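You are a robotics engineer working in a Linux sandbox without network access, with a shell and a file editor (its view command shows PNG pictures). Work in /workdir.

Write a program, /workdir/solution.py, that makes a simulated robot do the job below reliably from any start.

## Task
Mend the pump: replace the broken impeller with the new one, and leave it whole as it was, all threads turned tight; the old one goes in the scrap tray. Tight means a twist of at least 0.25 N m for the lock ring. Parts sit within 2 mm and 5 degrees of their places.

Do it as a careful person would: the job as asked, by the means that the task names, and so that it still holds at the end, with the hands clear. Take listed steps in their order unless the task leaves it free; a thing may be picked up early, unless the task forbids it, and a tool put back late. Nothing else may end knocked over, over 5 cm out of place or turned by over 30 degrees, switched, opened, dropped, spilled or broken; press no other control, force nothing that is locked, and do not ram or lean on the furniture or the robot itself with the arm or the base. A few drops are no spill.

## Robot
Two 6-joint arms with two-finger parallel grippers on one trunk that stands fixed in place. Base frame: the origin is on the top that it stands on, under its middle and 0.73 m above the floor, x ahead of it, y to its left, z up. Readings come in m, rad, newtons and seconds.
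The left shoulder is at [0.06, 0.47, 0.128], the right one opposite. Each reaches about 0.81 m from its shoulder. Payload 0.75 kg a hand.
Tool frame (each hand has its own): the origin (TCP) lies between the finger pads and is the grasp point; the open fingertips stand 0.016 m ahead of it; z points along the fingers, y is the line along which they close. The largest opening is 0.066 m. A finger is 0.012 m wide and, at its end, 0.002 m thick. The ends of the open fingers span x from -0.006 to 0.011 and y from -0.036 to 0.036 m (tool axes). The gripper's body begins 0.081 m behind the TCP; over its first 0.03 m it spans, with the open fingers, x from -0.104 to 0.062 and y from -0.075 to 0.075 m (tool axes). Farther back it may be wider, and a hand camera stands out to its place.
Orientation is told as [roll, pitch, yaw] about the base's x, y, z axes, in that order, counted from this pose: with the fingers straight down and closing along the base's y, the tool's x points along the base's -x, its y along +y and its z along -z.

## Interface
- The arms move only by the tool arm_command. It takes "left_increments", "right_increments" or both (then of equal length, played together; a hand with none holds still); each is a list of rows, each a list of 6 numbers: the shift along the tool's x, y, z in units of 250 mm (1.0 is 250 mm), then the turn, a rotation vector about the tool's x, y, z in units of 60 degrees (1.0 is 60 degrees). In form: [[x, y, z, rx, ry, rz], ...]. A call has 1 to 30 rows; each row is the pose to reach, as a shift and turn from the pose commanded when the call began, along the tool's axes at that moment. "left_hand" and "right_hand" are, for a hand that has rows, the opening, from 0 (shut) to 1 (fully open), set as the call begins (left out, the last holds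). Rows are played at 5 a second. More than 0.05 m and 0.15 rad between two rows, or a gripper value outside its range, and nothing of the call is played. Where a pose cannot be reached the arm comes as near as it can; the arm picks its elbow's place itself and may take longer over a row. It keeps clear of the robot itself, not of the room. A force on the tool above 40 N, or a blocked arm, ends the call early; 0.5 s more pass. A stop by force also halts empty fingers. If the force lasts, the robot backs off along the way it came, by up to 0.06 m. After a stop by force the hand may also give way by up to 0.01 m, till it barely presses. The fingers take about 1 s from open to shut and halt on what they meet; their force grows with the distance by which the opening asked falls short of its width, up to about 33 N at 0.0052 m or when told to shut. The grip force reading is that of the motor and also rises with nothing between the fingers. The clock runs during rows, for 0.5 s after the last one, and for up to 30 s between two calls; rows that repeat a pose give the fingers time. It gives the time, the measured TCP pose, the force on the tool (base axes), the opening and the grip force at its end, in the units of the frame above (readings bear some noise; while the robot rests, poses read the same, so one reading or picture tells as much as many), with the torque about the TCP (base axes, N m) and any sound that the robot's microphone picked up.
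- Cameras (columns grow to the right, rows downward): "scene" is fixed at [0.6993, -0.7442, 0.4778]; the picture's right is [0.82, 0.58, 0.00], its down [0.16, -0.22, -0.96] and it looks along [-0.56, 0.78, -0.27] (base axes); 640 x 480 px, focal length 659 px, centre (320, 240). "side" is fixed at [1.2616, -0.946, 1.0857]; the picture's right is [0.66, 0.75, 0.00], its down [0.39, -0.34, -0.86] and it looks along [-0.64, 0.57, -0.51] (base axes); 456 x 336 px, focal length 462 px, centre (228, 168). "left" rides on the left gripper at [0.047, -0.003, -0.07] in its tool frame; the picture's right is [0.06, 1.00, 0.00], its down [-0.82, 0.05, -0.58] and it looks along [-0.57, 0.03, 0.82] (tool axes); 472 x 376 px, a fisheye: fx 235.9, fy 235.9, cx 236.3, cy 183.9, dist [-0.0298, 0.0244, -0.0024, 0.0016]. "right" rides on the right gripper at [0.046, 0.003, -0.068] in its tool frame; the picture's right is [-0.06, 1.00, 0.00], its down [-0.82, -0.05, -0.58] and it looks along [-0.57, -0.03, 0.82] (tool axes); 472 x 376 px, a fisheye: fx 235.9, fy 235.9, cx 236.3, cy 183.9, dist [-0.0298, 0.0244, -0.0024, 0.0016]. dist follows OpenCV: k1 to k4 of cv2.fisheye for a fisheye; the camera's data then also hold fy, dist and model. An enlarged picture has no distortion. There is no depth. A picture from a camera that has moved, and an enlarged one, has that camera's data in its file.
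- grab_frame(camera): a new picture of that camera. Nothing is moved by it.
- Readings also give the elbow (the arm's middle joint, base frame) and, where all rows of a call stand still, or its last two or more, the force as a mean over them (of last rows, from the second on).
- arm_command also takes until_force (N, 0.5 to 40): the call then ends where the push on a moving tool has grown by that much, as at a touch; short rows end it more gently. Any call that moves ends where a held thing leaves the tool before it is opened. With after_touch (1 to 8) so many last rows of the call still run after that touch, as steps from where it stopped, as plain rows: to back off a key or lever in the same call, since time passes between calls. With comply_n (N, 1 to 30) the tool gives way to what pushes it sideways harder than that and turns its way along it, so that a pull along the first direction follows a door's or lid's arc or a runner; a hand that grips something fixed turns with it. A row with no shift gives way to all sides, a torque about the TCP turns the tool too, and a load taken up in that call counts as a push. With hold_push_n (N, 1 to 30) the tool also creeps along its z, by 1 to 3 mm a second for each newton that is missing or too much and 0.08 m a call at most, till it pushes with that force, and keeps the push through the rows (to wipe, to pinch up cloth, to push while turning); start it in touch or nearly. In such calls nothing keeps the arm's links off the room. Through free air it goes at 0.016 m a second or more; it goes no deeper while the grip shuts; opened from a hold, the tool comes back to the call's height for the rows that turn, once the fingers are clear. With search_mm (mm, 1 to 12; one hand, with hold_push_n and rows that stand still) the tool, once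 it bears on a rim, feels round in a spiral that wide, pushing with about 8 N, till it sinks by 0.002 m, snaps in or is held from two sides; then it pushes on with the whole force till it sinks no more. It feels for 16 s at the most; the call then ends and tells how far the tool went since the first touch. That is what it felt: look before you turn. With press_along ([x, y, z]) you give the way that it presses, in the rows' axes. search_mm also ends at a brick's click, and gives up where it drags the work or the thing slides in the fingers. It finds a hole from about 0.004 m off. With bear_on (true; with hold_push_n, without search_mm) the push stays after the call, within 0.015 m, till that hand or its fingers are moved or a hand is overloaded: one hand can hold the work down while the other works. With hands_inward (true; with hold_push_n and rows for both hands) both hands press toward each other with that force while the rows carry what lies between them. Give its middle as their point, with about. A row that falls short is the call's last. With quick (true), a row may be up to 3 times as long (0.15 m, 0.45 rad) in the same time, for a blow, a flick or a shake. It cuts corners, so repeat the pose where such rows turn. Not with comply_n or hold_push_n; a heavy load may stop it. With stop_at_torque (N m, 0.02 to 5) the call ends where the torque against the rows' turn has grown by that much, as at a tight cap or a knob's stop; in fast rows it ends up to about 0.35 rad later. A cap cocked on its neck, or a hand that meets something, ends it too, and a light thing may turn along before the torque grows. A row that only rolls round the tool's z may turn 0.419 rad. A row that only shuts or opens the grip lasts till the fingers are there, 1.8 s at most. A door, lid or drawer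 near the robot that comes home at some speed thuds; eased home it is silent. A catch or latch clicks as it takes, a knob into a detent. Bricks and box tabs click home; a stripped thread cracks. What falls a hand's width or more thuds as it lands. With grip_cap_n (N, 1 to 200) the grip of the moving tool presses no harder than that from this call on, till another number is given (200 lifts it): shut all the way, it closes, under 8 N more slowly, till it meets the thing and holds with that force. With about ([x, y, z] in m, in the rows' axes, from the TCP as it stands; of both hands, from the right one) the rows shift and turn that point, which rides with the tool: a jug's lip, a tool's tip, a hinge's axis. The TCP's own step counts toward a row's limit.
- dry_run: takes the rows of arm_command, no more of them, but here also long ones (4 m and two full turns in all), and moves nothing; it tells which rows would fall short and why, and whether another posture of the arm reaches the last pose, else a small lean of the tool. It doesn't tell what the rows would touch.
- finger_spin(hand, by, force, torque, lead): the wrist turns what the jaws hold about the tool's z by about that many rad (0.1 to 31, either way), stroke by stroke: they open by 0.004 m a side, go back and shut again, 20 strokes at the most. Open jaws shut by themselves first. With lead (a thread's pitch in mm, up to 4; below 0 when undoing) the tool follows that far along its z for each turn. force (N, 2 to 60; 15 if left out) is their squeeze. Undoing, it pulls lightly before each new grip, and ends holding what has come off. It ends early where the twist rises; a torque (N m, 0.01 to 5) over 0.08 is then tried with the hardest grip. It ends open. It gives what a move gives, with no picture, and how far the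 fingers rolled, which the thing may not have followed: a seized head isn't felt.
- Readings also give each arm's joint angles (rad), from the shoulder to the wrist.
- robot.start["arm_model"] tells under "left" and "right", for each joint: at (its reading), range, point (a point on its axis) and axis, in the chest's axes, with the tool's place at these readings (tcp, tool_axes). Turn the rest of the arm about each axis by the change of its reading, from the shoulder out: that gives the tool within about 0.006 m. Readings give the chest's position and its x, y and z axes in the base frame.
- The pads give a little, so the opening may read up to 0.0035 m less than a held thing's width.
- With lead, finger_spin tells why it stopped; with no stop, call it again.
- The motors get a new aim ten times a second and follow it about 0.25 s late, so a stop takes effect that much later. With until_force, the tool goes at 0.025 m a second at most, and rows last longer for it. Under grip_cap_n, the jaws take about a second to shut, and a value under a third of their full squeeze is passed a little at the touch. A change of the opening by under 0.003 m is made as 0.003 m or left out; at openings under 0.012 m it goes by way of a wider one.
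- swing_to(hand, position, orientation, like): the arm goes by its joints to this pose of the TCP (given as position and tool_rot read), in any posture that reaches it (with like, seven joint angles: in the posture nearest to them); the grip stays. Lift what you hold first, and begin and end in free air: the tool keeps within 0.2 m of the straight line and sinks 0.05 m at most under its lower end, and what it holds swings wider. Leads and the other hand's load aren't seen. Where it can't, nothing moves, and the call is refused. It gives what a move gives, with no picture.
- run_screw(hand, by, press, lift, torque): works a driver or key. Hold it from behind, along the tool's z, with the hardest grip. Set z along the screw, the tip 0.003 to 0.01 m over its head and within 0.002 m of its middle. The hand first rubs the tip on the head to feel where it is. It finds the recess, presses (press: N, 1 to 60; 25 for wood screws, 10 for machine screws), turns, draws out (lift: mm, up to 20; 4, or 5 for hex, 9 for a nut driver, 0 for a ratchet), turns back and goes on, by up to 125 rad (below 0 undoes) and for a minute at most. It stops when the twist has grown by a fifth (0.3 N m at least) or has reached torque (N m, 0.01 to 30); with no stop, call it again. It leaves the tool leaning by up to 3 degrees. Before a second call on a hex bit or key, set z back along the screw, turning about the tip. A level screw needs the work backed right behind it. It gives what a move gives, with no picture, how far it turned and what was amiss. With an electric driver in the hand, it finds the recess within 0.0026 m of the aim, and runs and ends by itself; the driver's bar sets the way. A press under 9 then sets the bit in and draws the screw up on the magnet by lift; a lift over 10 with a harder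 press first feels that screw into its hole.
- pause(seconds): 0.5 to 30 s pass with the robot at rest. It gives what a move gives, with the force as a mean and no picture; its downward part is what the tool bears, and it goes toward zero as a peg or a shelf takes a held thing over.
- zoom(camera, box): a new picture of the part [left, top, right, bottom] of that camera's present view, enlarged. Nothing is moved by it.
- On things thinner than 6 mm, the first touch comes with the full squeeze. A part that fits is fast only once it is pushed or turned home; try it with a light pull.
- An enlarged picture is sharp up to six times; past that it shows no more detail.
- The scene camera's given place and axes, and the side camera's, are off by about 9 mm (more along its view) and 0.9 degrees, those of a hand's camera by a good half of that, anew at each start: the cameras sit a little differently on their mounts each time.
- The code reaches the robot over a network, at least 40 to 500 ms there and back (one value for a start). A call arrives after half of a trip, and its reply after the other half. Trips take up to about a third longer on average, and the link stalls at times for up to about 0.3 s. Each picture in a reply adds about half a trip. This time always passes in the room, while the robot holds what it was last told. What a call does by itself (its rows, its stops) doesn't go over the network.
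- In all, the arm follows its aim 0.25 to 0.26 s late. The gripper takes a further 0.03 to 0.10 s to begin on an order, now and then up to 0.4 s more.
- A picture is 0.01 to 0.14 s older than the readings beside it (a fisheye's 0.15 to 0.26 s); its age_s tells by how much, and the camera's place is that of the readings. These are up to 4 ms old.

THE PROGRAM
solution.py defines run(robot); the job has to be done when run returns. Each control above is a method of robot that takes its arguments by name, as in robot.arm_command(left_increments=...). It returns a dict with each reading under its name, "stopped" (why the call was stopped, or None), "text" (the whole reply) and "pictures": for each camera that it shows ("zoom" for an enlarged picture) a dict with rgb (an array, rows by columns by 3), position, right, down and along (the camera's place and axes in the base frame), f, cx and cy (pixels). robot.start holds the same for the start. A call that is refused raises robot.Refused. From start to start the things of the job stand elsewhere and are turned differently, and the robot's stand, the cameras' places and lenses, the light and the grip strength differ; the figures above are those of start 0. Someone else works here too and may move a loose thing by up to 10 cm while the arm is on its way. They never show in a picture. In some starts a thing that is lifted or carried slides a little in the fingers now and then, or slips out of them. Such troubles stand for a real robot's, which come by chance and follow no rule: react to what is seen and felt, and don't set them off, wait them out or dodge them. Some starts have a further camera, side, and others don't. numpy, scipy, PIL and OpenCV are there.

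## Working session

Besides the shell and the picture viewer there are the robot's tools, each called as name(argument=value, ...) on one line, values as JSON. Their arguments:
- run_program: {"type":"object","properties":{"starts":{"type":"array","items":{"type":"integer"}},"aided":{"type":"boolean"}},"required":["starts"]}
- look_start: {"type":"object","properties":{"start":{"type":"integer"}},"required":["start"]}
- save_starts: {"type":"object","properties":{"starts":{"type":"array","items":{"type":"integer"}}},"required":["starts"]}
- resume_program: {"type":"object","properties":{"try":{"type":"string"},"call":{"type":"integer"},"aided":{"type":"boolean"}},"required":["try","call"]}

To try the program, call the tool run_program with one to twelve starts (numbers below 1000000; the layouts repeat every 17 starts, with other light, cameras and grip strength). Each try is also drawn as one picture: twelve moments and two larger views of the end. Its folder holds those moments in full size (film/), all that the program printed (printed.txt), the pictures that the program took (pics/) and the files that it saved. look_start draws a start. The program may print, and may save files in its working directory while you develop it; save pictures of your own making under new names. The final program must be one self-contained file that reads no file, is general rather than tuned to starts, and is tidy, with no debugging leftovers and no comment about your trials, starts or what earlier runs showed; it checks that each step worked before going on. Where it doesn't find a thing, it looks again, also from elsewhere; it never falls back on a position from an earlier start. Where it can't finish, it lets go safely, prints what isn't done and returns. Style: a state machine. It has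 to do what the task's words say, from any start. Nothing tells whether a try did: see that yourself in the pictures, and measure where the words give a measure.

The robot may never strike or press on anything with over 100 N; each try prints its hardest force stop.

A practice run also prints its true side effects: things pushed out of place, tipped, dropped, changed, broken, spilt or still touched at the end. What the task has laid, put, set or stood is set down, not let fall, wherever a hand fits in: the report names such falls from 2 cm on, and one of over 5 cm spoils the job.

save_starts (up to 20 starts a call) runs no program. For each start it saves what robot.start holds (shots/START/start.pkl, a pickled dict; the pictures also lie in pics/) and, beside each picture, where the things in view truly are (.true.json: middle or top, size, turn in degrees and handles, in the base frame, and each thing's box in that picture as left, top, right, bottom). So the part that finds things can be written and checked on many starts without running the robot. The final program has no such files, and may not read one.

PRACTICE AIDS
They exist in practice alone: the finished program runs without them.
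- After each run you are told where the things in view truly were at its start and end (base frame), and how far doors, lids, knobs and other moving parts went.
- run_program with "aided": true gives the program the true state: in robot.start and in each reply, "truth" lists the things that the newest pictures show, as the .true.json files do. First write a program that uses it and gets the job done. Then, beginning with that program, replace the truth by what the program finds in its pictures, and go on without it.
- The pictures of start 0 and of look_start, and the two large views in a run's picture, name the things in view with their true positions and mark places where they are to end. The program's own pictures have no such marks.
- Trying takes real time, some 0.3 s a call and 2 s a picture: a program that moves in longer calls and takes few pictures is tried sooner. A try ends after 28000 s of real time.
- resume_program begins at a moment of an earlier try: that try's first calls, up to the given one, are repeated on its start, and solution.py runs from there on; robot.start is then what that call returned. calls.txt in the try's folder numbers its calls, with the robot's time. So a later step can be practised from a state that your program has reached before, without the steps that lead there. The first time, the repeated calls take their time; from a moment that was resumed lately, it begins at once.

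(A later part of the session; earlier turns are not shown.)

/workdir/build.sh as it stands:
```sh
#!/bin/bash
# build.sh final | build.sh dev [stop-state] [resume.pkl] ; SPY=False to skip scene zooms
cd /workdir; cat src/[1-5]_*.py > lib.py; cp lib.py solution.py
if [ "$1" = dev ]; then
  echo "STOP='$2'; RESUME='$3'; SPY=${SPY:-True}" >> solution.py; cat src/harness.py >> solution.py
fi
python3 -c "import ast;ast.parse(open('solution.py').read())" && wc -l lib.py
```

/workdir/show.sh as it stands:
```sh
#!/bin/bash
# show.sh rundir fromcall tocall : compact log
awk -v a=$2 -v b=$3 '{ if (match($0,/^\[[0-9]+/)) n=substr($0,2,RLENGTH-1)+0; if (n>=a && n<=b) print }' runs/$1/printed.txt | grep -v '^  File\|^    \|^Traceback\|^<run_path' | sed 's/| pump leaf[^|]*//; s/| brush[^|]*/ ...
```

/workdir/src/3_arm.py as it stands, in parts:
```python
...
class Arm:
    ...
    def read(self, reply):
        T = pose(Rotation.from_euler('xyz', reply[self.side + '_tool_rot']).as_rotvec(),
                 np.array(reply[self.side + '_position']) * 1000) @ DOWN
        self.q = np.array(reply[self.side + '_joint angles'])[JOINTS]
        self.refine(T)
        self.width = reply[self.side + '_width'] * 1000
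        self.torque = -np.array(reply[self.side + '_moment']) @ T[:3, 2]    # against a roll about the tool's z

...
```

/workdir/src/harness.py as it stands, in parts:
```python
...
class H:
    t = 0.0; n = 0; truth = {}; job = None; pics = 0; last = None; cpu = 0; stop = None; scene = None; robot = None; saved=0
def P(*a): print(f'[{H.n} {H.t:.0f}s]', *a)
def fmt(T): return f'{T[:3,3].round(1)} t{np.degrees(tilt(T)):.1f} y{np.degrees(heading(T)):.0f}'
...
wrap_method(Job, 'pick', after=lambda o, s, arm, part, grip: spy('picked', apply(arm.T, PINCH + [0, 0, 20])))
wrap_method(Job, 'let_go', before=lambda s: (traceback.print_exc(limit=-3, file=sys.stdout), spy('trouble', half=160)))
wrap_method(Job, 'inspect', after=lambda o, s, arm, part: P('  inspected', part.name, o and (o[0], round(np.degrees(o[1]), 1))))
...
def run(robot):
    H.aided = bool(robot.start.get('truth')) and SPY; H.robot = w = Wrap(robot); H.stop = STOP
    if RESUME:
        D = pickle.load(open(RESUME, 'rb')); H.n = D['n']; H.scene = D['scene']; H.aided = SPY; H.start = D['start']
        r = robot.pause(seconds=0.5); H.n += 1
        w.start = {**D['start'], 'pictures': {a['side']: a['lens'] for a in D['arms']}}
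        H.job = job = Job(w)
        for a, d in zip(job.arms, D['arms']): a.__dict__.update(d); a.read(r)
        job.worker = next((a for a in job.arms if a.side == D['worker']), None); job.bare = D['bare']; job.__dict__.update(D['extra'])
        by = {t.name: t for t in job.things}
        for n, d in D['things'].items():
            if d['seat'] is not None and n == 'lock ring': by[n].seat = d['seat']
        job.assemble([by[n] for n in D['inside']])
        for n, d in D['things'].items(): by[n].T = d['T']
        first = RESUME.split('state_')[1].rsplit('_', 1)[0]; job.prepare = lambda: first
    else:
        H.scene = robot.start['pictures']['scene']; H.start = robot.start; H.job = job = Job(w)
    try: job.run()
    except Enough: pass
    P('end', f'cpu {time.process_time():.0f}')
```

```bash
cd /workdir && cat src/1_vision.py src/2_models.py; ls runs
```

```text
"""Replaces the impeller of a drain pump.

Things are found by colour in the hand cameras and then measured by fitting their outlines to the edges in
enlarged pictures. A state machine (class Job) opens the pump, swaps the impeller and closes the pump again.
Lengths are in mm, angles in rad, and poses are 4 x 4 matrices.
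"""
import copy

import cv2
import numpy as np
from scipy.optimize import least_squares
from scipy.spatial import ConvexHull
from scipy.spatial.transform import Rotation


class Trouble(Exception):
    """A step did not come out as it should."""


# ---------------------------------------------------------------- geometry

def pose(turn=(0, 0, 0), place=(0, 0, 0)):
    """The pose with this rotation vector and this origin."""
    T = np.eye(4)
    T[:3, :3], T[:3, 3] = cv2.Rodrigues(np.array(turn, float))[0], place
    return T


def shift(x=0.0, y=0.0, z=0.0):
    return pose(place=(x, y, z))


def spin(angle):
    return pose((0, 0, angle))


def pitch(angle):
    return pose((0, angle, 0))


def inv(T):
    out = np.eye(4)
    out[:3, :3], out[:3, 3] = T[:3, :3].T, -T[:3, :3].T @ T[:3, 3]
    return out


def apply(T, points):
    return np.asarray(points, float) @ T[:3, :3].T + T[:3, 3]


def twist(T):
    """The origin and the rotation vector of a pose, as six numbers."""
    return np.r_[T[:3, 3], Rotation.from_matrix(T[:3, :3]).as_rotvec()]


def unit(v):
    return v / np.maximum(np.linalg.norm(v, axis=-1, keepdims=True), 1e-12)


def heading(T):
    """The yaw of a pose, told by its y axis."""
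    return np.arctan2(-T[0, 1], T[1, 1])


def tilt(T):
    return np.arccos(np.clip(T[2, 2], -1, 1))


def wrap(angle):
    return (angle + np.pi) % (2 * np.pi) - np.pi


DOWN = pitch(np.pi)


# ---------------------------------------------------------------- solids

class Tube:
    """A cylinder or tube round the z axis of its frame. One that is not `traced` only hides and colours."""

    def __init__(self, colour, radius, low, high, bore=0.0, T=np.eye(4), traced=True):
        self.colour, self.radius, self.low, self.high, self.bore = colour, radius, low, high, bore
        self.T, self.traced = T, traced

    def hit(self, eye, rays):
        best = np.full(len(rays), np.inf)
        with np.errstate(all='ignore'):
            for z in (self.low, self.high):
                t = (z - eye[2]) / rays[:, 2]
                r = np.hypot(eye[0] + t * rays[:, 0], eye[1] + t * rays[:, 1])
                best = np.where((t > 0) & (r <= self.radius) & (r >= self.bore) & (t < best), t, best)
            a, b = (rays[:, :2] ** 2).sum(1), rays[:, :2] @ eye[:2]
            for r, sign in ((self.radius, -1), (self.bore, 1)):
                if r > 0:
                    t = (-b + sign * np.sqrt(b * b - a * (eye[:2] @ eye[:2] - r * r))) / a
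                    z = eye[2] + t * rays[:, 2]
                    best = np.where((t > 0) & (z >= self.low) & (z <= self.high) & (t < best), t, best)
        return best

    def edges(self, eye):
        a = (np.arange(56) + 0.5) * 2 * np.pi / 56
        radial = np.c_[np.cos(a), np.sin(a), 0 * a]
        points = [radial * r + [0, 0, z] for r in (self.radius, self.bore) if r > 0 for z in (self.low, self.high)]
        ways = [np.cross([0, 0, 1], radial)] * len(points)
        if self.high - self.low > 5:
            half = np.arccos(self.radius / max(np.hypot(eye[0], eye[1]), self.radius))
            z = self.low + (np.arange(8) + 0.5) / 8 * (self.high - self.low)
            for b in np.arctan2(eye[1], eye[0]) + np.array([-half, half]):
                points.append(np.c_[0 * z + self.radius * np.cos(b), 0 * z + self.radius * np.sin(b), z])
                ways.append(np.tile([0.0, 0.0, 1.0], (len(z), 1)))
        return np.concatenate(points), np.concatenate(ways)


class Block:
    """A convex solid between two faces with the same number of corners."""

    def __init__(self, colour, low, high, traced=True, spacing=4.0):
        self.colour, self.T, self.traced = colour, np.eye(4), traced
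        low, high = np.array(low, float), np.array(high, float)
        self.planes = np.unique(ConvexHull(np.r_[low, high]).equations.round(6), axis=0)
        points, ways = [], []
        for a, b in [*zip(low, np.roll(low, 1, 0)), *zip(high, np.roll(high, 1, 0)), *zip(low, high)]:
            n = int(np.clip(np.linalg.norm(b - a) / spacing, 1, 24))
            points.append(a + ((np.arange(n) + 0.5) / n)[:, None] * (b - a))
            ways.append(np.tile(unit(b - a), (n, 1)))
        self.points, self.ways = np.concatenate(points), np.concatenate(ways)

    def hit(self, eye, rays):
        slope = rays @ self.planes[:, :3].T
        slope = np.where(np.abs(slope) < 1e-9, 1e-9, slope)
        t = -(self.planes[:, :3] @ eye + self.planes[:, 3]) / slope
        near, far = np.where(slope < 0, t, -np.inf).max(1), np.where(slope > 0, t, np.inf).min(1)
        return np.where((near <= far) & (near > 0), near, np.inf)

    def edges(self, eye):
        return self.points, self.ways


def box(colour, x, y, z, **options):
    face = [(x[0], y[0]), (x[1], y[0]), (x[1], y[1]), (x[0], y[1])]
    return Block(colour, [(*p, z[0]) for p in face], [(*p, z[1]) for p in face], **options)


def moved(solids, T):
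    copies = [copy.copy(solid) for solid in solids]
    for solid in copies:
        solid.T = T @ solid.T
    return copies


def raised(solids, z):
    return moved(solids, shift(z=z))


# ---------------------------------------------------------------- pictures

BENCH, STEEL = (112, 127, 108), (140, 131, 122)
CELL = 2.0
GRID = np.stack(np.meshgrid(np.arange(-100, 480, CELL), np.arange(-500, 500, CELL), indexing='ij'), -1)


def tone(rgb):
    """Brightness and two colour differences on a log scale, so that shade mostly shifts the first."""
    g = np.log(np.asarray(rgb, np.float32) + 18)
    return np.stack([0.6 * g.mean(-1), 1.3 * (g[..., 0] - g[..., 1]), g[..., 2] - g[..., :2].mean(-1)], -1)


def camera_pose(picture):
    axes = np.array([picture['right'], picture['down'], picture['along']], float).T
    return pose(Rotation.from_matrix(axes).as_rotvec(), np.array(picture['position']) * 1000)


def fisheye(picture, points):
    """The pixels of points that are given in the frame of a fisheye camera."""
    angle = np.arccos(np.clip(unit(points)[..., 2:], -1, 1))
    bent = angle * (1 + sum(k * angle ** (2 * n + 2) for n, k in enumerate(picture['dist'])))
    return unit(points[..., :2]) * bent * [picture['f'], picture['fy']] + [picture['cx'] - 0.5, picture['cy'] - 0.5]


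class Wide:
    """A fisheye picture, to find things by their colour."""

    def __init__(self, picture, T, hand):
        self.picture, self.T, self.hand = picture, T, hand
        self.tone = tone(cv2.GaussianBlur(picture['rgb'].astype(np.float32), (0, 0), 1.0))
        for leeway in (0.13, 0.08):
            tint = self.tone - tone(BENCH)
            tint = tint[(np.linalg.norm(tint[..., 1:], axis=-1) < leeway) & (tint[..., 0] > -0.3)]
            if len(tint) > 2000:
                self.tone[..., 1:] -= np.median(tint[:, 1:], 0)

    def from_above(self, colour, leeway, height):
        """For each cell of the grid at this height: 1 where it shows the colour, -1 for another, 0 out of sight."""
        difference = self.tone - tone(colour)
        alike = (np.linalg.norm(difference[..., 1:], axis=-1) < leeway) & (difference[..., 0] > -0.8)
        points, eye = np.dstack([GRID, np.full(GRID.shape[:2], height)]), self.T[:3, 3]
        uv, rays = fisheye(self.picture, apply(inv(self.T), points)).astype(np.float32), unit(points - eye)
        seen = (rays[..., 2] < -0.5) & np.isinf(cast(self.hand, eye, rays.reshape(-1, 3))[0]).reshape(rays.shape[:2])
        return cv2.remap(2 * alike.astype(np.float32) - 1, uv[..., 0], uv[..., 1], cv2.INTER_LINEAR) * seen

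    def bare_bench(self):
        return self.from_above(BENCH, 0.1, 0) > 0

    def patches(self, colour, size, height, least=0.15):
        """The poses of the patches of this colour, best first. With one size they are round spots of that radius;
        with two, oblongs of that half length and half width that stand amid the bench."""
        def mean(image, mask):
            return cv2.filter2D(image, -1, (mask / mask.sum()).astype(np.float32), borderType=cv2.BORDER_CONSTANT)

        alike = self.from_above(colour, max(0.11, 0.42 * np.linalg.norm((tone(colour) - tone(STEEL))[1:])), height)
        span = np.arange(-60, 61) * CELL
        around = np.stack(np.meshgrid(span, span, indexing='ij'), -1)
        if len(size) == 1:
            yaws, reach, alike = [0.0], np.linalg.norm(around, axis=-1) / size[0], np.maximum(alike, 0)
            scores = [mean(alike, reach < 1) - 2 * mean(alike, np.abs(reach - 2) < 0.4)]
        else:
            yaws, bench = np.arange(24) * np.pi / 24, self.from_above(BENCH, 0.1, height)
            outside = [(np.abs(around @ spin(yaw)[:2, :2]) - size).max(-1) for yaw in yaws]
            scores = [(1 + mean(alike, out < 0)) * (1 + mean(bench, np.abs(out - 9) < 6)) / 4 - 0.25 for out in outside]
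        score = cv2.GaussianBlur(np.max(scores, 0), (0, 0), 1.5)
        peaks = np.argwhere((score == cv2.dilate(score, np.ones((size[0], size[0])))) & (score > least))
        return [shift(*GRID[i, j]) @ spin(yaws[np.argmax([s[i, j] for s in scores])])
                for i, j in sorted(peaks, key=lambda peak: -score[tuple(peak)])]


class View:
    """An enlarged picture, to measure things by their outlines."""

    def __init__(self, picture, T):
        self.T, self.f, self.centre = T, float(picture['f']), np.array([picture['cx'], picture['cy']]) - 0.5
        self.size = np.array(picture['rgb'].shape[1::-1])
        self.rgb = cv2.GaussianBlur(picture['rgb'].astype(np.float32), (0, 0), 0.9)
        self.tone = tone(self.rgb)

    def project(self, points):
        V = apply(inv(self.T), points)
        return self.centre + self.f * V[..., :2] / np.maximum(V[..., 2:], 1e-3)

    def rays(self, uv):
        V = np.concatenate([(uv - self.centre) / self.f, np.ones(uv.shape[:-1] + (1,))], -1)
        return unit(V) @ self.T[:3, :3].T


def sample(image, uv):
    at = np.asarray(uv, np.float32)
    return cv2.remap(image, at[..., 0], at[..., 1], cv2.INTER_LINEAR, borderMode=cv2.BORDER_REPLICATE)


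def cast(solids, eye, rays):
    """The distance and tone of the first solid on each ray; the bench's tone where there is none."""
    depth, colour = np.full(len(rays), np.inf), np.tile(np.array(BENCH, float), (len(rays), 1))
    for solid in solids:
        W = inv(solid.T)
        t = solid.hit(apply(W, eye), rays @ W[:3, :3].T)
        colour[t < depth] = solid.colour
        depth = np.minimum(depth, t)
    return depth, tone(colour)


def outline(view, solids, T, others):
    """The points of a model at which the picture should change colour, with the normal and the change there."""
    eye, placed = view.T[:3, 3], moved(solids, T)
    edges = [(s.T, *s.edges(apply(inv(s.T), eye))) for s in placed if s.traced]
    points = np.concatenate([apply(S, p) for S, p, _ in edges])
    ways = np.concatenate([w @ S[:3, :3].T for S, _, w in edges])
    uv = view.project(points)
    normal = unit(view.project(points + 0.1 * ways) - uv)[:, ::-1] * [-1, 1]
    keep = np.flatnonzero(((uv > 3) & (uv < view.size - 4)).all(1) & ((points - eye) @ view.T[:3, 2] > 10))
    keep = keep[np.unique(np.c_[uv[keep] // 4, normal[keep].round()], axis=0, return_index=True)[1]]
    points, uv, normal = points[keep], uv[keep], normal[keep]
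    depth, tones = cast(placed + others, eye, view.rays(np.concatenate([uv + k * normal for k in (0.2, -0.2, 2, -2)])))
    depth, tones = depth.reshape(4, len(uv)), tones.reshape(4, len(uv), 3)
    change, distance = tones[0] - tones[1], np.linalg.norm(points - eye, axis=1)
    visible = (depth[:2].min(0) > distance - 3.5) & (np.abs(depth[:2] - distance).min(0) < 5)
    clear = (np.linalg.norm(change, axis=1) > 0.12) & (np.abs(tones[2:] - tones[:2]).sum((0, 2)) < 0.01)
    return points[visible & clear], normal[visible & clear], unit(change[visible & clear])


def edge_strength(view, uv, normal, change):
    step = sample(view.tone, uv + 1.3 * normal[:, None]) - sample(view.tone, uv - 1.3 * normal[:, None])
    along = (step * change[:, None]).sum(-1)
    return np.maximum(along, 0) * np.clip(along / (np.linalg.norm(step, axis=-1) + 1e-6), 0, 1)


def find_edges(view, uv, normal, change, reach):
    """For each point, the offset along its normal of the best edge of the expected kind, and its quality."""
    offsets = np.arange(-reach - 1, reach + 1.1, 0.5)
    strength = edge_strength(view, uv[:, None] + offsets[:, None] * normal[:, None], normal, change)
    peaks = strength[:, 1:-1] * (strength[:, 1:-1] >= strength[:, :-2]) * (strength[:, 1:-1] > strength[:, 2:])
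    k = np.argmax(peaks / (peaks + 0.15) * np.exp(-0.5 * (offsets[1:-1] / (reach + 1)) ** 2), 1)
    best, fine = peaks[np.arange(len(uv)), k], np.arange(-2, 2.1, 0.5)
    at = uv[:, None] + (offsets[k + 1, None] + fine)[..., None] * normal[:, None]
    step = sample(view.rgb, at + normal[:, None]) - sample(view.rgb, at - normal[:, None])
    weight = (step * unit(step[:, 4])[:, None]).sum(-1)
    weight = np.maximum(weight - 0.6 * weight.max(1, keepdims=True), 0) + 1e-9
    return offsets[k + 1] + weight @ fine / weight.sum(1), best ** 2 / (best ** 2 + 0.04 ** 2)


def slide(view, solids, T, others, reach):
    """The pose moved across the picture, by up to `reach` mm, to where its outline fits best, and a score."""
    points, normal, change = outline(view, solids, T, others)
    if len(points) < 10:
        return T, 0.0
    few = np.linspace(0, len(points) - 1, min(len(points), 160)).astype(int)
    middle, eye = points.mean(0), view.T[:3, 3]
    distance = np.linalg.norm(middle - eye)
    n = int(np.clip(reach * view.f / distance / 2, 2, 40))
    steps = np.stack(np.meshgrid(*[2.0 * np.arange(-n, n + 1)] * 2), -1).reshape(-1, 2)
    strength = edge_strength(view, view.project(points[few])[:, None] + steps, normal[few], change[few])
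    score = cv2.GaussianBlur((strength / (strength + 0.06)).mean(0).reshape(2 * n + 1, -1), (0, 0), 0.8)
    way = view.rays(view.project(middle) + steps[np.argmax(score)])
    return shift(*(eye + way * distance - middle)) @ T, float(score.max())


def fit(view, solids, T, others, prior, spread, frame, reaches):
    """Moves a model till its outline lies on the picture's edges. It may plausibly lie `spread` (three lengths and
    three angles, along and about the axes of `frame`) from the prior pose. Gives the pose and the share found."""
    stiffness, share = 1 / np.array(spread, float) ** 2, 0.0
    for reach in reaches:
        points, normal, change = outline(view, solids, T, others)
        if len(points) < 10:
            return T, 0.0
        uv, own = view.project(points), apply(inv(T), points)
        offset, quality = find_edges(view, uv, normal, change, reach)
        seen = uv + offset[:, None] * normal
        for scale in np.array([0.6, 0.4, 0.3, 0.3]) * reach:
            points = apply(T, own)
            V = apply(inv(view.T), points)
            miss = ((seen - view.project(points)) * normal).sum(1)
            pull = np.c_[normal, -(normal * V[:, :2]).sum(1) / V[:, 2]] * (view.f / V[:, 2:])
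            pull = pull @ view.T[:3, :3].T @ frame[:3, :3]
            J = np.c_[pull, np.cross(apply(inv(frame), points), pull)]
            weight = 0.3 * quality / (1 + (miss / scale) ** 2) ** 2
            strayed = twist(inv(frame) @ T @ inv(prior) @ frame)
            x = np.linalg.solve(np.diag(stiffness) + J.T @ (weight[:, None] * J),
                                J.T @ (weight * miss) - stiffness * strayed)
            T = frame @ pose(x[3:], x[:3]) @ inv(frame) @ T
        share = float((quality * (np.abs(miss) < 1.3)).mean())
    return T, share


def measure(view, solids, prior, others, spread, frame, enough=0.8, tries=4):
    """Like fit, started from the prior pose and then, till the share is enough, from others near it."""
    best = fit(view, solids, prior, others, prior, spread, frame, (8, 5, 3, 2))
    rng = np.random.default_rng(0)
    for k in range(tries):
        if best[1] > enough:
            break
        x = rng.normal(size=6) * spread * (0.7 if k else 0)
        guess = frame @ pose(x[3:], x[:3]) @ inv(frame) @ prior
        guess = slide(view, solids, guess, others, 2.5 * max(spread[:3]))[0]
        best = max(best, fit(view, solids, guess, others, prior, spread, frame, (12, 8, 5, 3, 2)), key=lambda f: f[1])
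    return best


# ---------------------------------------------------------------- the things of the job

GREY, CREAM, WHITE, HOLLOW = (100, 93, 84), (205, 184, 152), (240, 230, 205), (105, 94, 77)
BLACK, DARK, SHADE = (50, 47, 41), (40, 36, 31), (50, 42, 30)
COPPER, YELLOW, BROWN = (165, 90, 48), (230, 180, 75), (125, 87, 54)
RED, GREEN, BLUE = (160, 52, 38), (85, 140, 89), (66, 105, 156)

RING_TIGHT, RING_LOOSE, THREAD_PITCH = 67.0, 74.0, 3.0      # heights of the ring's lower edge; rise per turn
PINCH = np.array([3.0, 0.0, 12.0])                          # where the pads meet a thing, in the tool frame


def fingers_model(width):
    solids = []
    for side in (1, -1):
        y = width / 2 - 0.2
        tip = np.array([(-2, y, 16), (8, y, 16), (8, y + 1.6, 16), (-2, y + 1.6, 16)]) * [1, side, 1]
        root = np.array([(-19, y + 5, -28), (17, y + 5, -28), (17, y + 21, -28), (-19, y + 21, -28)]) * [1, side, 1]
        solids += [Block(DARK, tip, root, spacing=2),
                   Block(DARK, root + [0, 0, 0.2], root * [1.6, 1, 1] + [0, 3 * side, -28], traced=False)]
    return solids


def body_model():
    spout = pose((-np.pi / 2, 0, 0), (0, 0, 57.5))
    solids = [box(GREY, (-55, 55), (-75, 75), (0, 6)), box(WHITE, (36.8, 50.1), (-3.3, 43.1), (6, 6.1)),
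              box(STEEL, (-26.4, 26.4), (-72.4, -58), (8, 37.5)), box(STEEL, (-23, 23), (-58, 18), (8, 36), traced=False),
              Tube(CREAM, 25.8, 48.4, 75, 20.1), Tube(CREAM, 7.1, 22, 57.5, T=spout), Tube(CREAM, 8, 50.5, 55.5, T=spout),
              Tube(HOLLOW, 20.05, 50, 74.7, 19.8, traced=False), Tube(HOLLOW, 20, 48.5, 51, traced=False),
              Tube(SHADE, 9.5, 51, 51.1)]
    for side in (np.array([1, 1]), np.array([-1, -1])):
        solids += [box(CREAM, side * (1.2, 39.9), (-57.5, -55.5), (6, 47.3)),
                   box(CREAM, side * (1.2, 39.9), (-31.3, -29.3), (6, 47.3)),
                   box(COPPER, side * (2.2, 39.5), (-55.5, -31.3), (8, 46), traced=False),
                   box(YELLOW, side * (5.2, 36.5), (-45.5, -41.3), (46, 46.3))]
    return solids


def tray_model():
    solids = [box(STEEL, (-78, 78), (-63, 63), (0, 4), traced=False)]
    for side in (np.array([1, 1]), np.array([-1, -1])):
        solids += [box(GREY, side * (77, 80), (-65, 65), (0, 35)), box(GREY, (-80, 80), side * (62, 65), (0, 35))]
    return solids


BODY = body_model()
PLATE = [Tube(STEEL, 19, 0, 5, traced=False), Tube(STEEL, 24.8, 5, 8), Tube(RED, 24.8, 8, 14, 15.6),
         Tube((110, 42, 31), 15.7, 8, 19.7, 7.6, traced=False), Tube(STEEL, 15.7, 19.7, 20, 7.3),
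         Tube(SHADE, 7.5, 8, 19.6, traced=False)]
COVER = [Tube(HOLLOW, 24, 0, 8, traced=False), Tube(CREAM, 12.2, 8, 26.7), Tube(CREAM, 15.2, 26.7, 30),
         Tube(GREEN, 15.2, 30, 42.7), Tube(GREEN, 22, 42.7, 68)]
RING = [Tube(BLACK, 30, 0.5, 30, 19.8)]


class Thing:
    """Something on the bench. Its frame lies at its foot; T is where it was last seen."""

    def __init__(self, name, solids, hull, patch=None, stances=(np.eye(4),)):
        self.name, self.solids, self.T = name, solids, None
        self.hull = hull            # upright cylinders that enclose it: x, y, z of their tops and radius
        self.patch = patch          # colour, size and height of the patch by which it is found
        self.stances = stances      # the ways in which it may stand or lie round that patch


class Part(Thing):
    """A thing that is carried, and that has a seat in the pump."""

    def __init__(self, *args, tips, width, opening, seat, entry, seated=None, carried=None, hang=0.0, centre=PINCH[0]):
        super().__init__(*args)
        self.tips, self.centre = tips, centre       # height of the fingertips on it; its axis' x in the tool frame
        self.width, self.opening = width, opening   # the fingers' reading when they hold it and when they approach
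        self.seat, self.entry = seat, entry         # heights of its foot in the pump: home, and just clear
        self.seated, self.carried = seated or self.solids, carried or self.solids
        self.hang = hang                            # how far it reaches below its foot when it is carried

    def grip(self, yaw, lean=0.0):
        """A pose of the hand on it, in its own frame."""
        return shift(z=self.tips + 16 - PINCH[2]) @ pitch(lean) @ spin(yaw) @ DOWN @ shift(-self.centre, 0, -PINCH[2])


def impeller(name, colour):
    lying = [spin(a) @ shift(z=19) @ pitch(1.26) @ shift(z=-34) for a in np.arange(16) * np.pi / 8]
    return Part(name, [Tube(BLACK, 9, 0, 27.5), Tube(colour, 18, 27.5, 29), Tube(colour, 5.9, 29, 63.2)],
                [(0, 0, 0, 9), (0, 0, 40, 18), (0, 0, 64, 7)], (colour, (16,), 35), [np.eye(4)] + lying,
                tips=50, width=10.5, opening=32, seat=24, entry=57,
                seated=[Tube(np.array(colour) * 0.5, 18, 27.5, 29), Tube(np.array(colour) * 0.5, 5.8, 29, 45, traced=False),
                        Tube(colour, 6, 45, 63.2)])
002_start3
003_start0
004_start0
005_start0
005_start1
006_start0
007_start1
008_start0
009_start0
010_start0
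011_start0
012_start0
013_start0
014_start0
015_start0
016_start0
017_start0
018_start0
019_start0
020_start0
021_start0
022_start0
023_start1
023_start12
023_start15
023_start3
023_start5
023_start8
024_start0
025_start0
025_start15
026_start0
026_start15
027_start0
027_start15
028_start0
028_start5
```

resume_program(try="028_start5", call=255, aided=true)

```text
start 5: the program ran to its end; ended at 565 s after 36 calls; force stops 0; side effects: none; picture: runs/029_start5/film.png
truly, at the start (base frame, m): new impeller middle [0.288, -0.037, 0.018], turned -45.0 degrees; pump cover middle [0.185, 0.05, 0.105], turned 90.0 degrees; slip ring middle [0.185, 0.05, 0.09], turned 90.0 degrees; lock ring middle [0.185, 0.05, 0.082], turned 90.0 degrees; inlet strainer middle [0.185, 0.05, 0.133], turned 90.0 degrees; scrap tray top [0.131, 0.282, 0.004], turned 102.0 degrees; pump body middle [0.185, 0.05, 0.038], turned 90.0 degrees; scrap tray middle [0.131, 0.282, 0.018], turned 102.0 degrees; pump parts board middle [0.123, -0.222, 0.019], turned 94.0 degrees
truly, at the end (base frame, m): new impeller middle [0.185, 0.049, 0.056], turned 162.0 degrees; wear plate middle [0.185, 0.049, 0.08], turned 86.0 degrees; sealing ring middle [0.186, 0.049, 0.081], turned 86.0 degrees; pump cover middle [0.065, 0.098, 0.021], turned 90.0 degrees; slip ring middle [0.065, 0.098, 0.007], turned 90.0 degrees; lock ring middle [0.065, 0.097, 0.015], turned -92.0 degrees; inlet strainer middle [0.065, 0.098, 0.049], turned 90.0 degrees; broken impeller middle [0.128, 0.285, 0.036], turned 90.0 degrees; scrap tray top [0.131, 0.282, 0.004], turned 102.0 degrees; pump body middle [0.185, 0.05, 0.038], turned 90.0 degrees; scrap tray middle [0.131, 0.282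, 0.018], turned 102.0 degrees; pump parts board middle [0.123, -0.222, 0.019], turned 94.0 degrees; pump leaflet middle [-0.186, 0.028, 0.133], turned 82.0 degrees
[256 0s] ===== fit_plate cpu 1
[256 0s]   plan wear plate ('left', np.float64(58.6), '[259.4 169.2  33. ] t179.7 y-60', '[187.6  48.8 101.8] t179.7 y-60')
[259 499s]   see wear plate 0.81 d [ 0.3 -0.5 -0.7  0.1  0.   0. ] [258.2 171.5   1. ] t0.4 y0
[261 502s]   see wear plate 0.81 d [-0.1  0.5 -0.   0.2 -0.   0. ] [258.2 172.    1. ] t0.7 y0
[262 504s]   settled [ 0.2 -0.2  1. ]
[264 506s]   see wear plate 0.79 d [0.4 0.3 0.7 0.2 0.1 0. ] [258.5 172.4   1.7] t0.8 y0
[266 509s]   closed wear plate w 29.4 hold [-0.1 -0.  -0.2]
[268 512s]   see_load wear plate 0.77 d [ 0.6 -0.1 -0.3  0.2  0.4 -0. ] [257.1 172.7  24.3] t1.1 y0
[269 512s]    TRUTH picked body [185.  50.] 90.0 | new impel [ 0  0 56] t0 | wear plat [ 71 120  33] t0 | sealing r [ 71 120  34] t0 | pump cove [-120   48   21] t0 | slip ring [-120   48    7] t0 | lock ring [-120   47   15] t0 | inlet str [-120   48   49] t0 | broken im [-57 235  36] t0
[273 522s]   see_load wear plate 0.80 d [ 0.1  0.  -0.2  0.   0.3  0. ] [186.5  51.4 105.1] t0.7 y0
[273 522s]   see_pump pump 0.69 d [-0.1 -0.3  1.   0.6 -0.2  0.1] [186.3  52.    1. ] t0.6 y-0
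[275 526s]   see_load wear plate 0.74 d [-0.   0.   0.1 -0.  -0.1  0. ] [185.5  51.   91.7] t0.8 y0
[275 526s]   see_pump pump 0.72 d [ 0.2  0.   0.9  0.8 -0.2  0.1] [186.5  52.3   0.9] t0.9 y-0
[277 530s]   settled [ 0.5 -0.5 -1.1]
[282 541s]   lowered wear plate rest 3.7 xy [ 0.7 -0.3] f [0.0, 1.2, 16.4]
[283 548s]   stirred 2.0 3.7 -> 4.1 xy [ 1.1 -1.1] f [-2.5, 10.9, 1.5]
[284 554s]   stirred 3.0 4.1 -> 0.2 xy [ 0.2 -0. ] f [-1.2, 8.2, -2.2]
[284 554s]   lowered wear plate rest 0.2 xy [ 0.2 -0. ] f [-1.2, 8.2, -2.2]
[289 562s]    TRUTH released body [185.  50.] 90.0 | new impel [ 0 -1 56] t0 | wear plat [ 0 -1 80] t0 | sealing r [ 1 -1 81] t0 | pump cove [-120   48   21] t0 | slip ring [-120   48    7] t0 | lock ring [-120   47   15] t0 | inlet str [-120   48   49] t0 | broken im [-57 235  36] t0 | pump leaf [-371  -22  133] t0
[291 565s]   see_pump pump 0.62 d [ 0.1  0.3  0.7  0.5  0.1 -0.1] [186.2  52.2   0.7] t0.5 y-0
[291 565s]   inspect wear plate 0.77 d [ 0.  -0.   0.   0.1 -0.6  0. ] [186.6  51.6  70.7] t0.8 y-0
[291 565s]   inspected wear plate (array([ 0., -0.,  0.]), np.float64(0.6))
[291 565s] ===== fit_top cpu 7
[291 565s] end cpu 7
```

```bash
cd /workdir && python3 - <<'E'
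import re
s=open('src/harness.py').read()
s=s.replace("def P(*a): print(f'[{H.n} {H.t:.0f}s]', *a)","""_print = print
def P(*a):
    with open('log.txt', 'a') as f: _print(f'[{H.n} {H.t:.0f}s]', *a, file=f)
def print(*a): P('>>>', *a); _print(f'[{H.n} {H.t:.0f}s]', *a)""")
s=s.replace("traceback.print_exc(limit=-3, file=sys.stdout)","P(traceback.format_exc(limit=-3))")
s=s.replace("    P('end', f'cpu {time.process_time():.0f}')","    print('end', f'cpu {time.process_time():.0f}')")
open('src/harness.py','w').write(s)
E
sed -i 's#runs/$1/printed.txt#runs/$1/log.txt#' show.sh; ./build.sh dev
```

```text
1459 lib.py
```

run_program(starts=[25,33,20,29,18,32], aided=true)

```text
start 25: the program ran to its end; ended at 71 s after 42 calls; force stops 0; side effects: none; picture: runs/030_start25/film.png
truly, at the start (base frame, m): new impeller middle [0.274, -0.194, 0.018], turned 88.0 degrees; pump cover middle [0.185, 0.05, 0.105], turned 90.0 degrees; slip ring middle [0.185, 0.05, 0.09], turned 90.0 degrees; lock ring middle [0.185, 0.05, 0.082], turned 90.0 degrees; inlet strainer middle [0.185, 0.05, 0.133], turned 90.0 degrees; scrap tray top [0.158, 0.288, 0.004], turned 112.0 degrees; pump body middle [0.185, 0.05, 0.038], turned 90.0 degrees; scrap tray middle [0.158, 0.288, 0.018], turned 112.0 degrees; pump parts board middle [0.071, -0.214, 0.019], turned 84.0 degrees
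truly, at the end (base frame, m): new impeller middle [0.274, -0.194, 0.018], turned 88.0 degrees; pump cover middle [0.185, 0.05, 0.105], turned 90.0 degrees; slip ring middle [0.185, 0.05, 0.09], turned 90.0 degrees; lock ring middle [0.185, 0.05, 0.082], turned 90.0 degrees; inlet strainer middle [0.185, 0.05, 0.133], turned 90.0 degrees; scrap tray top [0.158, 0.288, 0.004], turned 112.0 degrees; scrap tray middle [0.158, 0.288, 0.018], turned 112.0 degrees; pump parts board middle [0.071, -0.214, 0.019], turned 84.0 degrees; pump body middle [0.185, 0.05, 0.038], turned 90.0 degrees
[12 21s] prepare: the left camera does not show the fingertips
[22 38s] prepare: the left camera does not show the fingertips
[32 55s] prepare: the left camera does not show the fingertips
[42 71s] prepare: the left camera does not show the fingertips
[42 71s] Not done: the pump is untouched.
[42 71s] end cpu 36

start 33: the program ran to its end; ended at 302 s after 159 calls; force stops 0; side effects: none; picture: runs/030_start33/film.png
truly, at the start (base frame, m): new impeller middle [0.0, -0.201, 0.041], turned 146.0 degrees; pump cover middle [0.135, 0.05, 0.105], turned 90.0 degrees; lock ring middle [0.135, 0.05, 0.082], turned 90.0 degrees; inlet strainer middle [0.135, 0.05, 0.133], turned 90.0 degrees; scrap tray top [0.135, 0.265, 0.004], turned 108.0 degrees; scrap tray middle [0.135, 0.265, 0.018], turned 108.0 degrees
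truly, at the end (base frame, m): new impeller middle [0.0, -0.201, 0.041], turned 146.0 degrees; pump cover middle [0.135, 0.05, 0.105], turned 90.0 degrees; lock ring middle [0.135, 0.05, 0.082], turned 90.0 degrees; inlet strainer middle [0.135, 0.05, 0.133], turned 90.0 degrees; scrap tray top [0.135, 0.265, 0.004], turned 108.0 degrees; pump parts board middle [0.012, -0.229, 0.019], turned 92.0 degrees; scrap tray middle [0.135, 0.265, 0.018], turned 108.0 degrees; pump body middle [0.135, 0.05, 0.038], turned 90.0 degrees
[62 116s] survey: the scrap tray is nowhere to be seen
[94 177s] survey: the scrap tray is nowhere to be seen
[126 239s] survey: the scrap tray is nowhere to be seen
[158 301s] survey: the scrap tray is nowhere to be seen
[159 301s] Not done: the pump is untouched.
[159 301s] end cpu 61

start 20: the program ran to its end; ended at 761 s after 443 calls; force stops 0; side effects: none; picture: runs/030_start20/film.png
truly, at the start (base frame, m): new impeller middle [0.111, -0.175, 0.041], turned -3.0 degrees; pump cover middle [0.135, 0.0, 0.105], turned 90.0 degrees; lock ring middle [0.135, 0.0, 0.082], turned 90.0 degrees; inlet strainer middle [0.135, 0.0, 0.133], turned 90.0 degrees; scrap tray top [0.032, 0.176, 0.004], turned 86.0 degrees; pump body middle [0.135, 0.0, 0.038], turned 90.0 degrees; pump parts board middle [0.083, -0.232, 0.019], turned 92.0 degrees; scrap tray middle [0.032, 0.176, 0.018], turned 86.0 degrees
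truly, at the end (base frame, m): new impeller middle [0.134, 0.0, 0.056], turned -4.0 degrees; wear plate middle [0.135, 0.0, 0.08], turned 88.0 degrees; sealing ring middle [0.135, 0.001, 0.081], turned 89.0 degrees; pump cover middle [0.134, 0.0, 0.105], turned 87.0 degrees; slip ring middle [0.134, 0.0, 0.09], turned 86.0 degrees; lock ring middle [0.135, 0.0, 0.082], turned 72.0 degrees; inlet strainer middle [0.134, 0.0, 0.133], turned 87.0 degrees; broken impeller middle [0.033, 0.183, 0.036], turned 91.0 degrees; scrap tray top [0.032, 0.176, 0.004], turned 86.0 degrees; pump parts board middle [0.083, -0.232, 0.019], turned 92.0 degrees; scrap tray middle [0.032, 0.176, 0.018], turned 86.0 degrees
[443 761s] The pump is mended.
[443 761s] end cpu 58

start 29: the program ran to its end; ended at 760 s after 422 calls; force stops 0; side effects: none; picture: runs/030_start29/film.png
truly, at the start (base frame, m): new impeller middle [0.106, -0.208, 0.041], turned -41.0 degrees; pump cover middle [0.135, 0.0, 0.105], turned 90.0 degrees; slip ring middle [0.135, 0.0, 0.09], turned 90.0 degrees; lock ring middle [0.135, 0.0, 0.082], turned 90.0 degrees; inlet strainer middle [0.135, 0.0, 0.133], turned 90.0 degrees; scrap tray top [0.09, 0.206, 0.004], turned 72.0 degrees; pump body middle [0.135, 0.0, 0.038], turned 90.0 degrees; scrap tray middle [0.09, 0.206, 0.018], turned 72.0 degrees; pump parts board middle [0.084, -0.224, 0.019], turned 91.0 degrees
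truly, at the end (base frame, m): new impeller middle [0.135, 0.001, 0.056], turned -41.0 degrees; wear plate middle [0.135, 0.0, 0.08], turned 75.0 degrees; sealing ring middle [0.135, 0.0, 0.081], turned 81.0 degrees; pump cover middle [0.135, 0.0, 0.105], turned 90.0 degrees; slip ring middle [0.135, 0.0, 0.09], turned 71.0 degrees; lock ring middle [0.135, 0.0, 0.082], turned 36.0 degrees; inlet strainer middle [0.135, 0.0, 0.133], turned 90.0 degrees; broken impeller middle [0.087, 0.211, 0.036], turned 93.0 degrees; scrap tray top [0.09, 0.206, 0.004], turned 72.0 degrees; scrap tray middle [0.09, 0.206, 0.018], turned 72.0 degrees; pump parts board middle [0.084, -0.224, 0.019], turned 91.0 degrees
[422 760s] The pump is mended.
[422 760s] end cpu 60

start 18: the program ran to its end; ended at 775 s after 427 calls; force stops 0; side effects: none; picture: runs/030_start18/film.png
truly, at the start (base frame, m): new impeller middle [0.213, -0.203, 0.041], turned -171.0 degrees; pump cover middle [0.185, 0.0, 0.105], turned 90.0 degrees; slip ring middle [0.185, 0.0, 0.09], turned 90.0 degrees; lock ring middle [0.185, 0.0, 0.082], turned 90.0 degrees; inlet strainer middle [0.185, 0.0, 0.133], turned 90.0 degrees; scrap tray top [0.175, 0.294, 0.004], turned 90.0 degrees; scrap tray middle [0.175, 0.294, 0.018], turned 90.0 degrees; pump body middle [0.185, 0.0, 0.038], turned 90.0 degrees
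truly, at the end (base frame, m): new impeller middle [0.186, 0.0, 0.056], turned -172.0 degrees; wear plate middle [0.185, 0.0, 0.08], turned 87.0 degrees; sealing ring middle [0.185, 0.0, 0.081], turned 84.0 degrees; pump cover middle [0.186, 0.0, 0.105], turned 89.0 degrees; slip ring middle [0.186, 0.0, 0.09], turned 102.0 degrees; lock ring middle [0.185, 0.0, 0.082], turned 61.0 degrees; inlet strainer middle [0.186, 0.0, 0.133], turned 89.0 degrees; broken impeller middle [0.173, 0.295, 0.036], turned 90.0 degrees; scrap tray top [0.175, 0.294, 0.004], turned 90.0 degrees; scrap tray middle [0.175, 0.294, 0.018], turned 90.0 degrees; pump parts board middle [0.078, -0.234, 0.019], turned 92.0 degrees
[427 775s] The pump is mended.
[427 775s] end cpu 52

start 32: the program ran to its end; ended at 821 s after 400 calls; force stops 0; side effects: none; picture: runs/030_start32/film.png
truly, at the start (base frame, m): new impeller middle [0.042, -0.093, 0.041], turned 92.0 degrees; pump cover middle [0.135, 0.05, 0.105], turned 90.0 degrees; lock ring middle [0.135, 0.05, 0.082], turned 90.0 degrees; inlet strainer middle [0.135, 0.05, 0.133], turned 90.0 degrees; scrap tray top [0.024, 0.259, 0.004], turned 105.0 degrees
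truly, at the end (base frame, m): new impeller middle [0.135, 0.049, 0.056], turned 91.0 degrees; wear plate middle [0.135, 0.05, 0.08], turned 90.0 degrees; sealing ring middle [0.135, 0.05, 0.081], turned 89.0 degrees; pump cover middle [0.136, 0.049, 0.105], turned 90.0 degrees; slip ring middle [0.135, 0.049, 0.09], turned 90.0 degrees; lock ring middle [0.135, 0.05, 0.082], turned 78.0 degrees; inlet strainer middle [0.136, 0.049, 0.133], turned 90.0 degrees; broken impeller middle [0.025, 0.263, 0.036], turned 90.0 degrees; scrap tray top [0.024, 0.259, 0.004], turned 105.0 degrees; scrap tray middle [0.024, 0.259, 0.018], turned 105.0 degrees; pump parts board middle [0.014, -0.213, 0.019], turned 92.0 degrees
[400 821s] The pump is mended.
[400 821s] end cpu 49
```

```bash
cd /workdir && ./show.sh 030_start25 0 23 | head -30; ls runs/030_start25 | head -30; ./show.sh 030_start33 0 62 | head -60; ls runs/030_start33/pics | head -40
```

```text
[0 0s] ===== prepare cpu 1
[3 7s] align_camera fingers 0.57 d [ 9.3 2.6 -5.5 -0. -0.1 0.3] 
[6 11s] align_camera fingers 0.53 d [12.3 1.3 0.6 0. -0. -0. ] 
[9 16s] align_camera fingers 0.59 d [ 9.2 -0.1 -5.4 0.1 -0.1 -0.4] 
[12 21s] align_camera fingers 0.57 d [ 9.3 2.6 -5.6 -0. -0.1 0.3] 
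[12 21s] >>> prepare: the left camera does not show the fingertips
[12 21s] Traceback (most recent call last):

[12 21s] ===== prepare cpu 9
[13 21s] align_camera fingers 0.58 d [ 9.5 2.3 -6.2 -0. -0.1 0.2] 
[16 28s] align_camera fingers 0.48 d [ 8.3 3.8 -2.1 -0. -0.2 0.5] 
[19 33s] align_camera fingers 0.59 d [ 9.1 -0.1 -5.2 0.1 -0.1 -0.4] 
[22 38s] align_camera fingers 0.57 d [ 9.3 2.5 -5.7 -0. -0.1 0.3] 
[22 38s] >>> prepare: the left camera does not show the fingertips
[22 38s] Traceback (most recent call last):

[22 38s] ===== prepare cpu 18
[23 38s] align_camera fingers 0.52 d [ 8.1 -1.1 -1.9 0.1 -0.2 -0.7] 
calls.txt
film
film.png
log.txt
m0003_1_align_camera.jpg
m0006_2_align_camera.jpg
m0009_3_align_camera.jpg
m0012_4_align_camera.jpg
m0013_5_align_camera.jpg
m0016_6_align_camera.jpg
m0019_7_align_camera.jpg
m0022_8_align_camera.jpg
m0023_9_align_camera.jpg
m0026_10_align_camera.jpg
m0029_11_align_camera.jpg
m0032_12_align_camera.jpg
m0033_13_align_camera.jpg
m0036_14_align_camera.jpg
m0039_15_align_camera.jpg
m0042_16_align_camera.jpg
pics
printed.txt
solution.py
state_prepare_0.pkl
state_prepare_12.pkl
state_prepare_22.pkl
state_prepare_32.pkl
[0 0s] ===== prepare cpu 0
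[3 5s] align_camera fingers 0.99 d [-9.6 3.6 8. 0.2 0.3 0.2] 
[4 5s] align_camera fingers 0.99 d [ 6.2 0.6 -3.9 0.2 0.3 -0.2] 
[4 5s] ===== survey cpu 2
[6 11s] patches (85, 140, 89) [(140, 52, 0)]
[8 13s] patches (85, 140, 89) [(140, 50, 0)]
[9 13s] identify pump 0.75 d [ 0.4 0.3 1.6 0.4 -1. -0.2] [142.4 53.7 0.9] t1.1 y-0
[9 13s] identify pump 0.67 d [ 0.2 0.5 1.7 0.5 -0.9 14.1] [141.9 54.1 0.9] t1.0 y-1
[9 13s] identify pump 0.44 d [ 0.5 0.2 1.6 0.3 -1.1 6.5] [142.6 53.5 0.8] t1.1 y-24
[9 13s] identify pump 0.38 d [ 0.1 -0.2 1.7 -0.1 -0.7 2.2] [141.7 52.5 1. ] t0.7 y47
[11 21s] see_pump pump 0.66 d [ 0.5 0.1 -0.1 -0.1 -0. 0. ] [143. 53.7 0.8] t1.1 y-0
[13 23s] see_pump pump 0.77 d [-1. -0.1 0.6 0.2 0.1 -0. ] [141.9 53.8 1.4] t1.1 y-0
[15 28s] see_pump pump 0.76 d [ 1.2 0.1 -0.4 0.4 0.1 0.2] [143. 54.4 1. ] t1.2 y-0
[17 34s] see_pump pump 0.68 d [-1.1 0.2 -0.1 -0.3 -0. -0.1] [141.9 54.2 0.9] t1.1 y-0
[19 37s] see_pump pump 0.67 d [ 0. -0.3 0. -0.1 -0.1 -0. ] [142. 53.7 0.9] t1.1 y-0
[21 40s] see_pump pump 0.67 d [-1.4 1. -0.7 1.7 0.3 -1.3] [140.3 56.8 0.2] t2.2 y-1
[23 43s] see_pump pump 0.73 d [-0.1 -0.7 -1.2 -0.5 -0.2 1. ] [140.5 55.5 -1. ] t1.8 y-0
[23 43s] calibrated left [-0. 0.2 -0. 1.1 -0.8 -0.1] err 0.70 [135.9 47.9 0. ] t0.0 y-0 mount [ 9.9 -3.4 -7.9]
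[25 46s] patches (140, 131, 122) [(140, 258, 105)]
[27 49s] patches (140, 131, 122) []
[29 52s] patches (140, 131, 122) []
[31 56s] patches (140, 131, 122) [(136, 264, 105)]
[33 59s] patches (140, 131, 122) []
[35 63s] patches (140, 131, 122) []
[37 66s] patches (140, 131, 122) []
[40 76s] see_pump pump 0.71 d [ 4.4 -5.4 -1.7 -1.3 -0.6 -0.8] [141.1 40.9 -1.6] t1.4 y-1
[42 78s] see_pump pump 0.81 d [-1.2 0.8 0.7 -0.2 0.2 -0. ] [139.6 41.4 -0.9] t1.5 y-1
[44 83s] see_pump pump 0.72 d [-0.1 -1. -0.4 0. 0.6 0. ] [138.8 40.4 -1.4] t1.5 y-1
[46 90s] see_pump pump 0.75 d [ 0.5 1.1 0.1 0.4 -0.7 0. ] [140.2 42. -1.2] t1.2 y-1
[48 93s] see_pump pump 0.67 d [-0.6 0.1 -1.4 -0.2 0.5 0. ] [139. 41.9 -2.6] t1.3 y-1
[50 96s] see_pump pump 0.71 d [ 0.1 2. -0.2 -0.3 0.3 0.1] [138.7 43.5 -2.8] t1.6 y-1
[52 98s] see_pump pump 0.64 d [ 1.9 -0.2 -1.5 0.1 -0.4 0. ] [141.1 43.4 -4.3] t1.6 y-1
[52 98s] calibrated right [-0. -0.2 0.3 0.3 -1.4 -1.3] err 0.56 [137.8 50.4 0. ] t0.0 y0 mount [-5.8 -0.8 3.8]
[54 101s] patches (140, 131, 122) [(324, 286, 0)]
[56 105s] patches (140, 131, 122) []
[58 108s] patches (140, 131, 122) [(302, 138, 82), (124, 32, 90)]
[60 112s] patches (140, 131, 122) []
[62 116s] patches (140, 131, 122) []
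[62 116s] >>> survey: the scrap tray is nowhere to be seen
[62 116s] Traceback (most recent call last):

000_left.json
000_left.png
000_right.json
000_right.png
000_scene.json
000_scene.png
000_side.json
000_side.png
003_zoom.json
003_zoom.png
005_zoom.json
005_zoom.png
008_left.json
008_left.png
010_left.json
010_left.png
011_zoom.json
011_zoom.png
014_zoom.json
014_zoom.png
016_zoom.json
016_zoom.png
019_zoom.json
019_zoom.png
022_zoom.json
022_zoom.png
024_zoom.json
024_zoom.png
027_zoom.json
027_zoom.png
029_zoom.json
029_zoom.png
032_left.json
032_left.png
034_left.json
034_left.png
037_left.json
037_left.png
039_left.json
039_left.png
```

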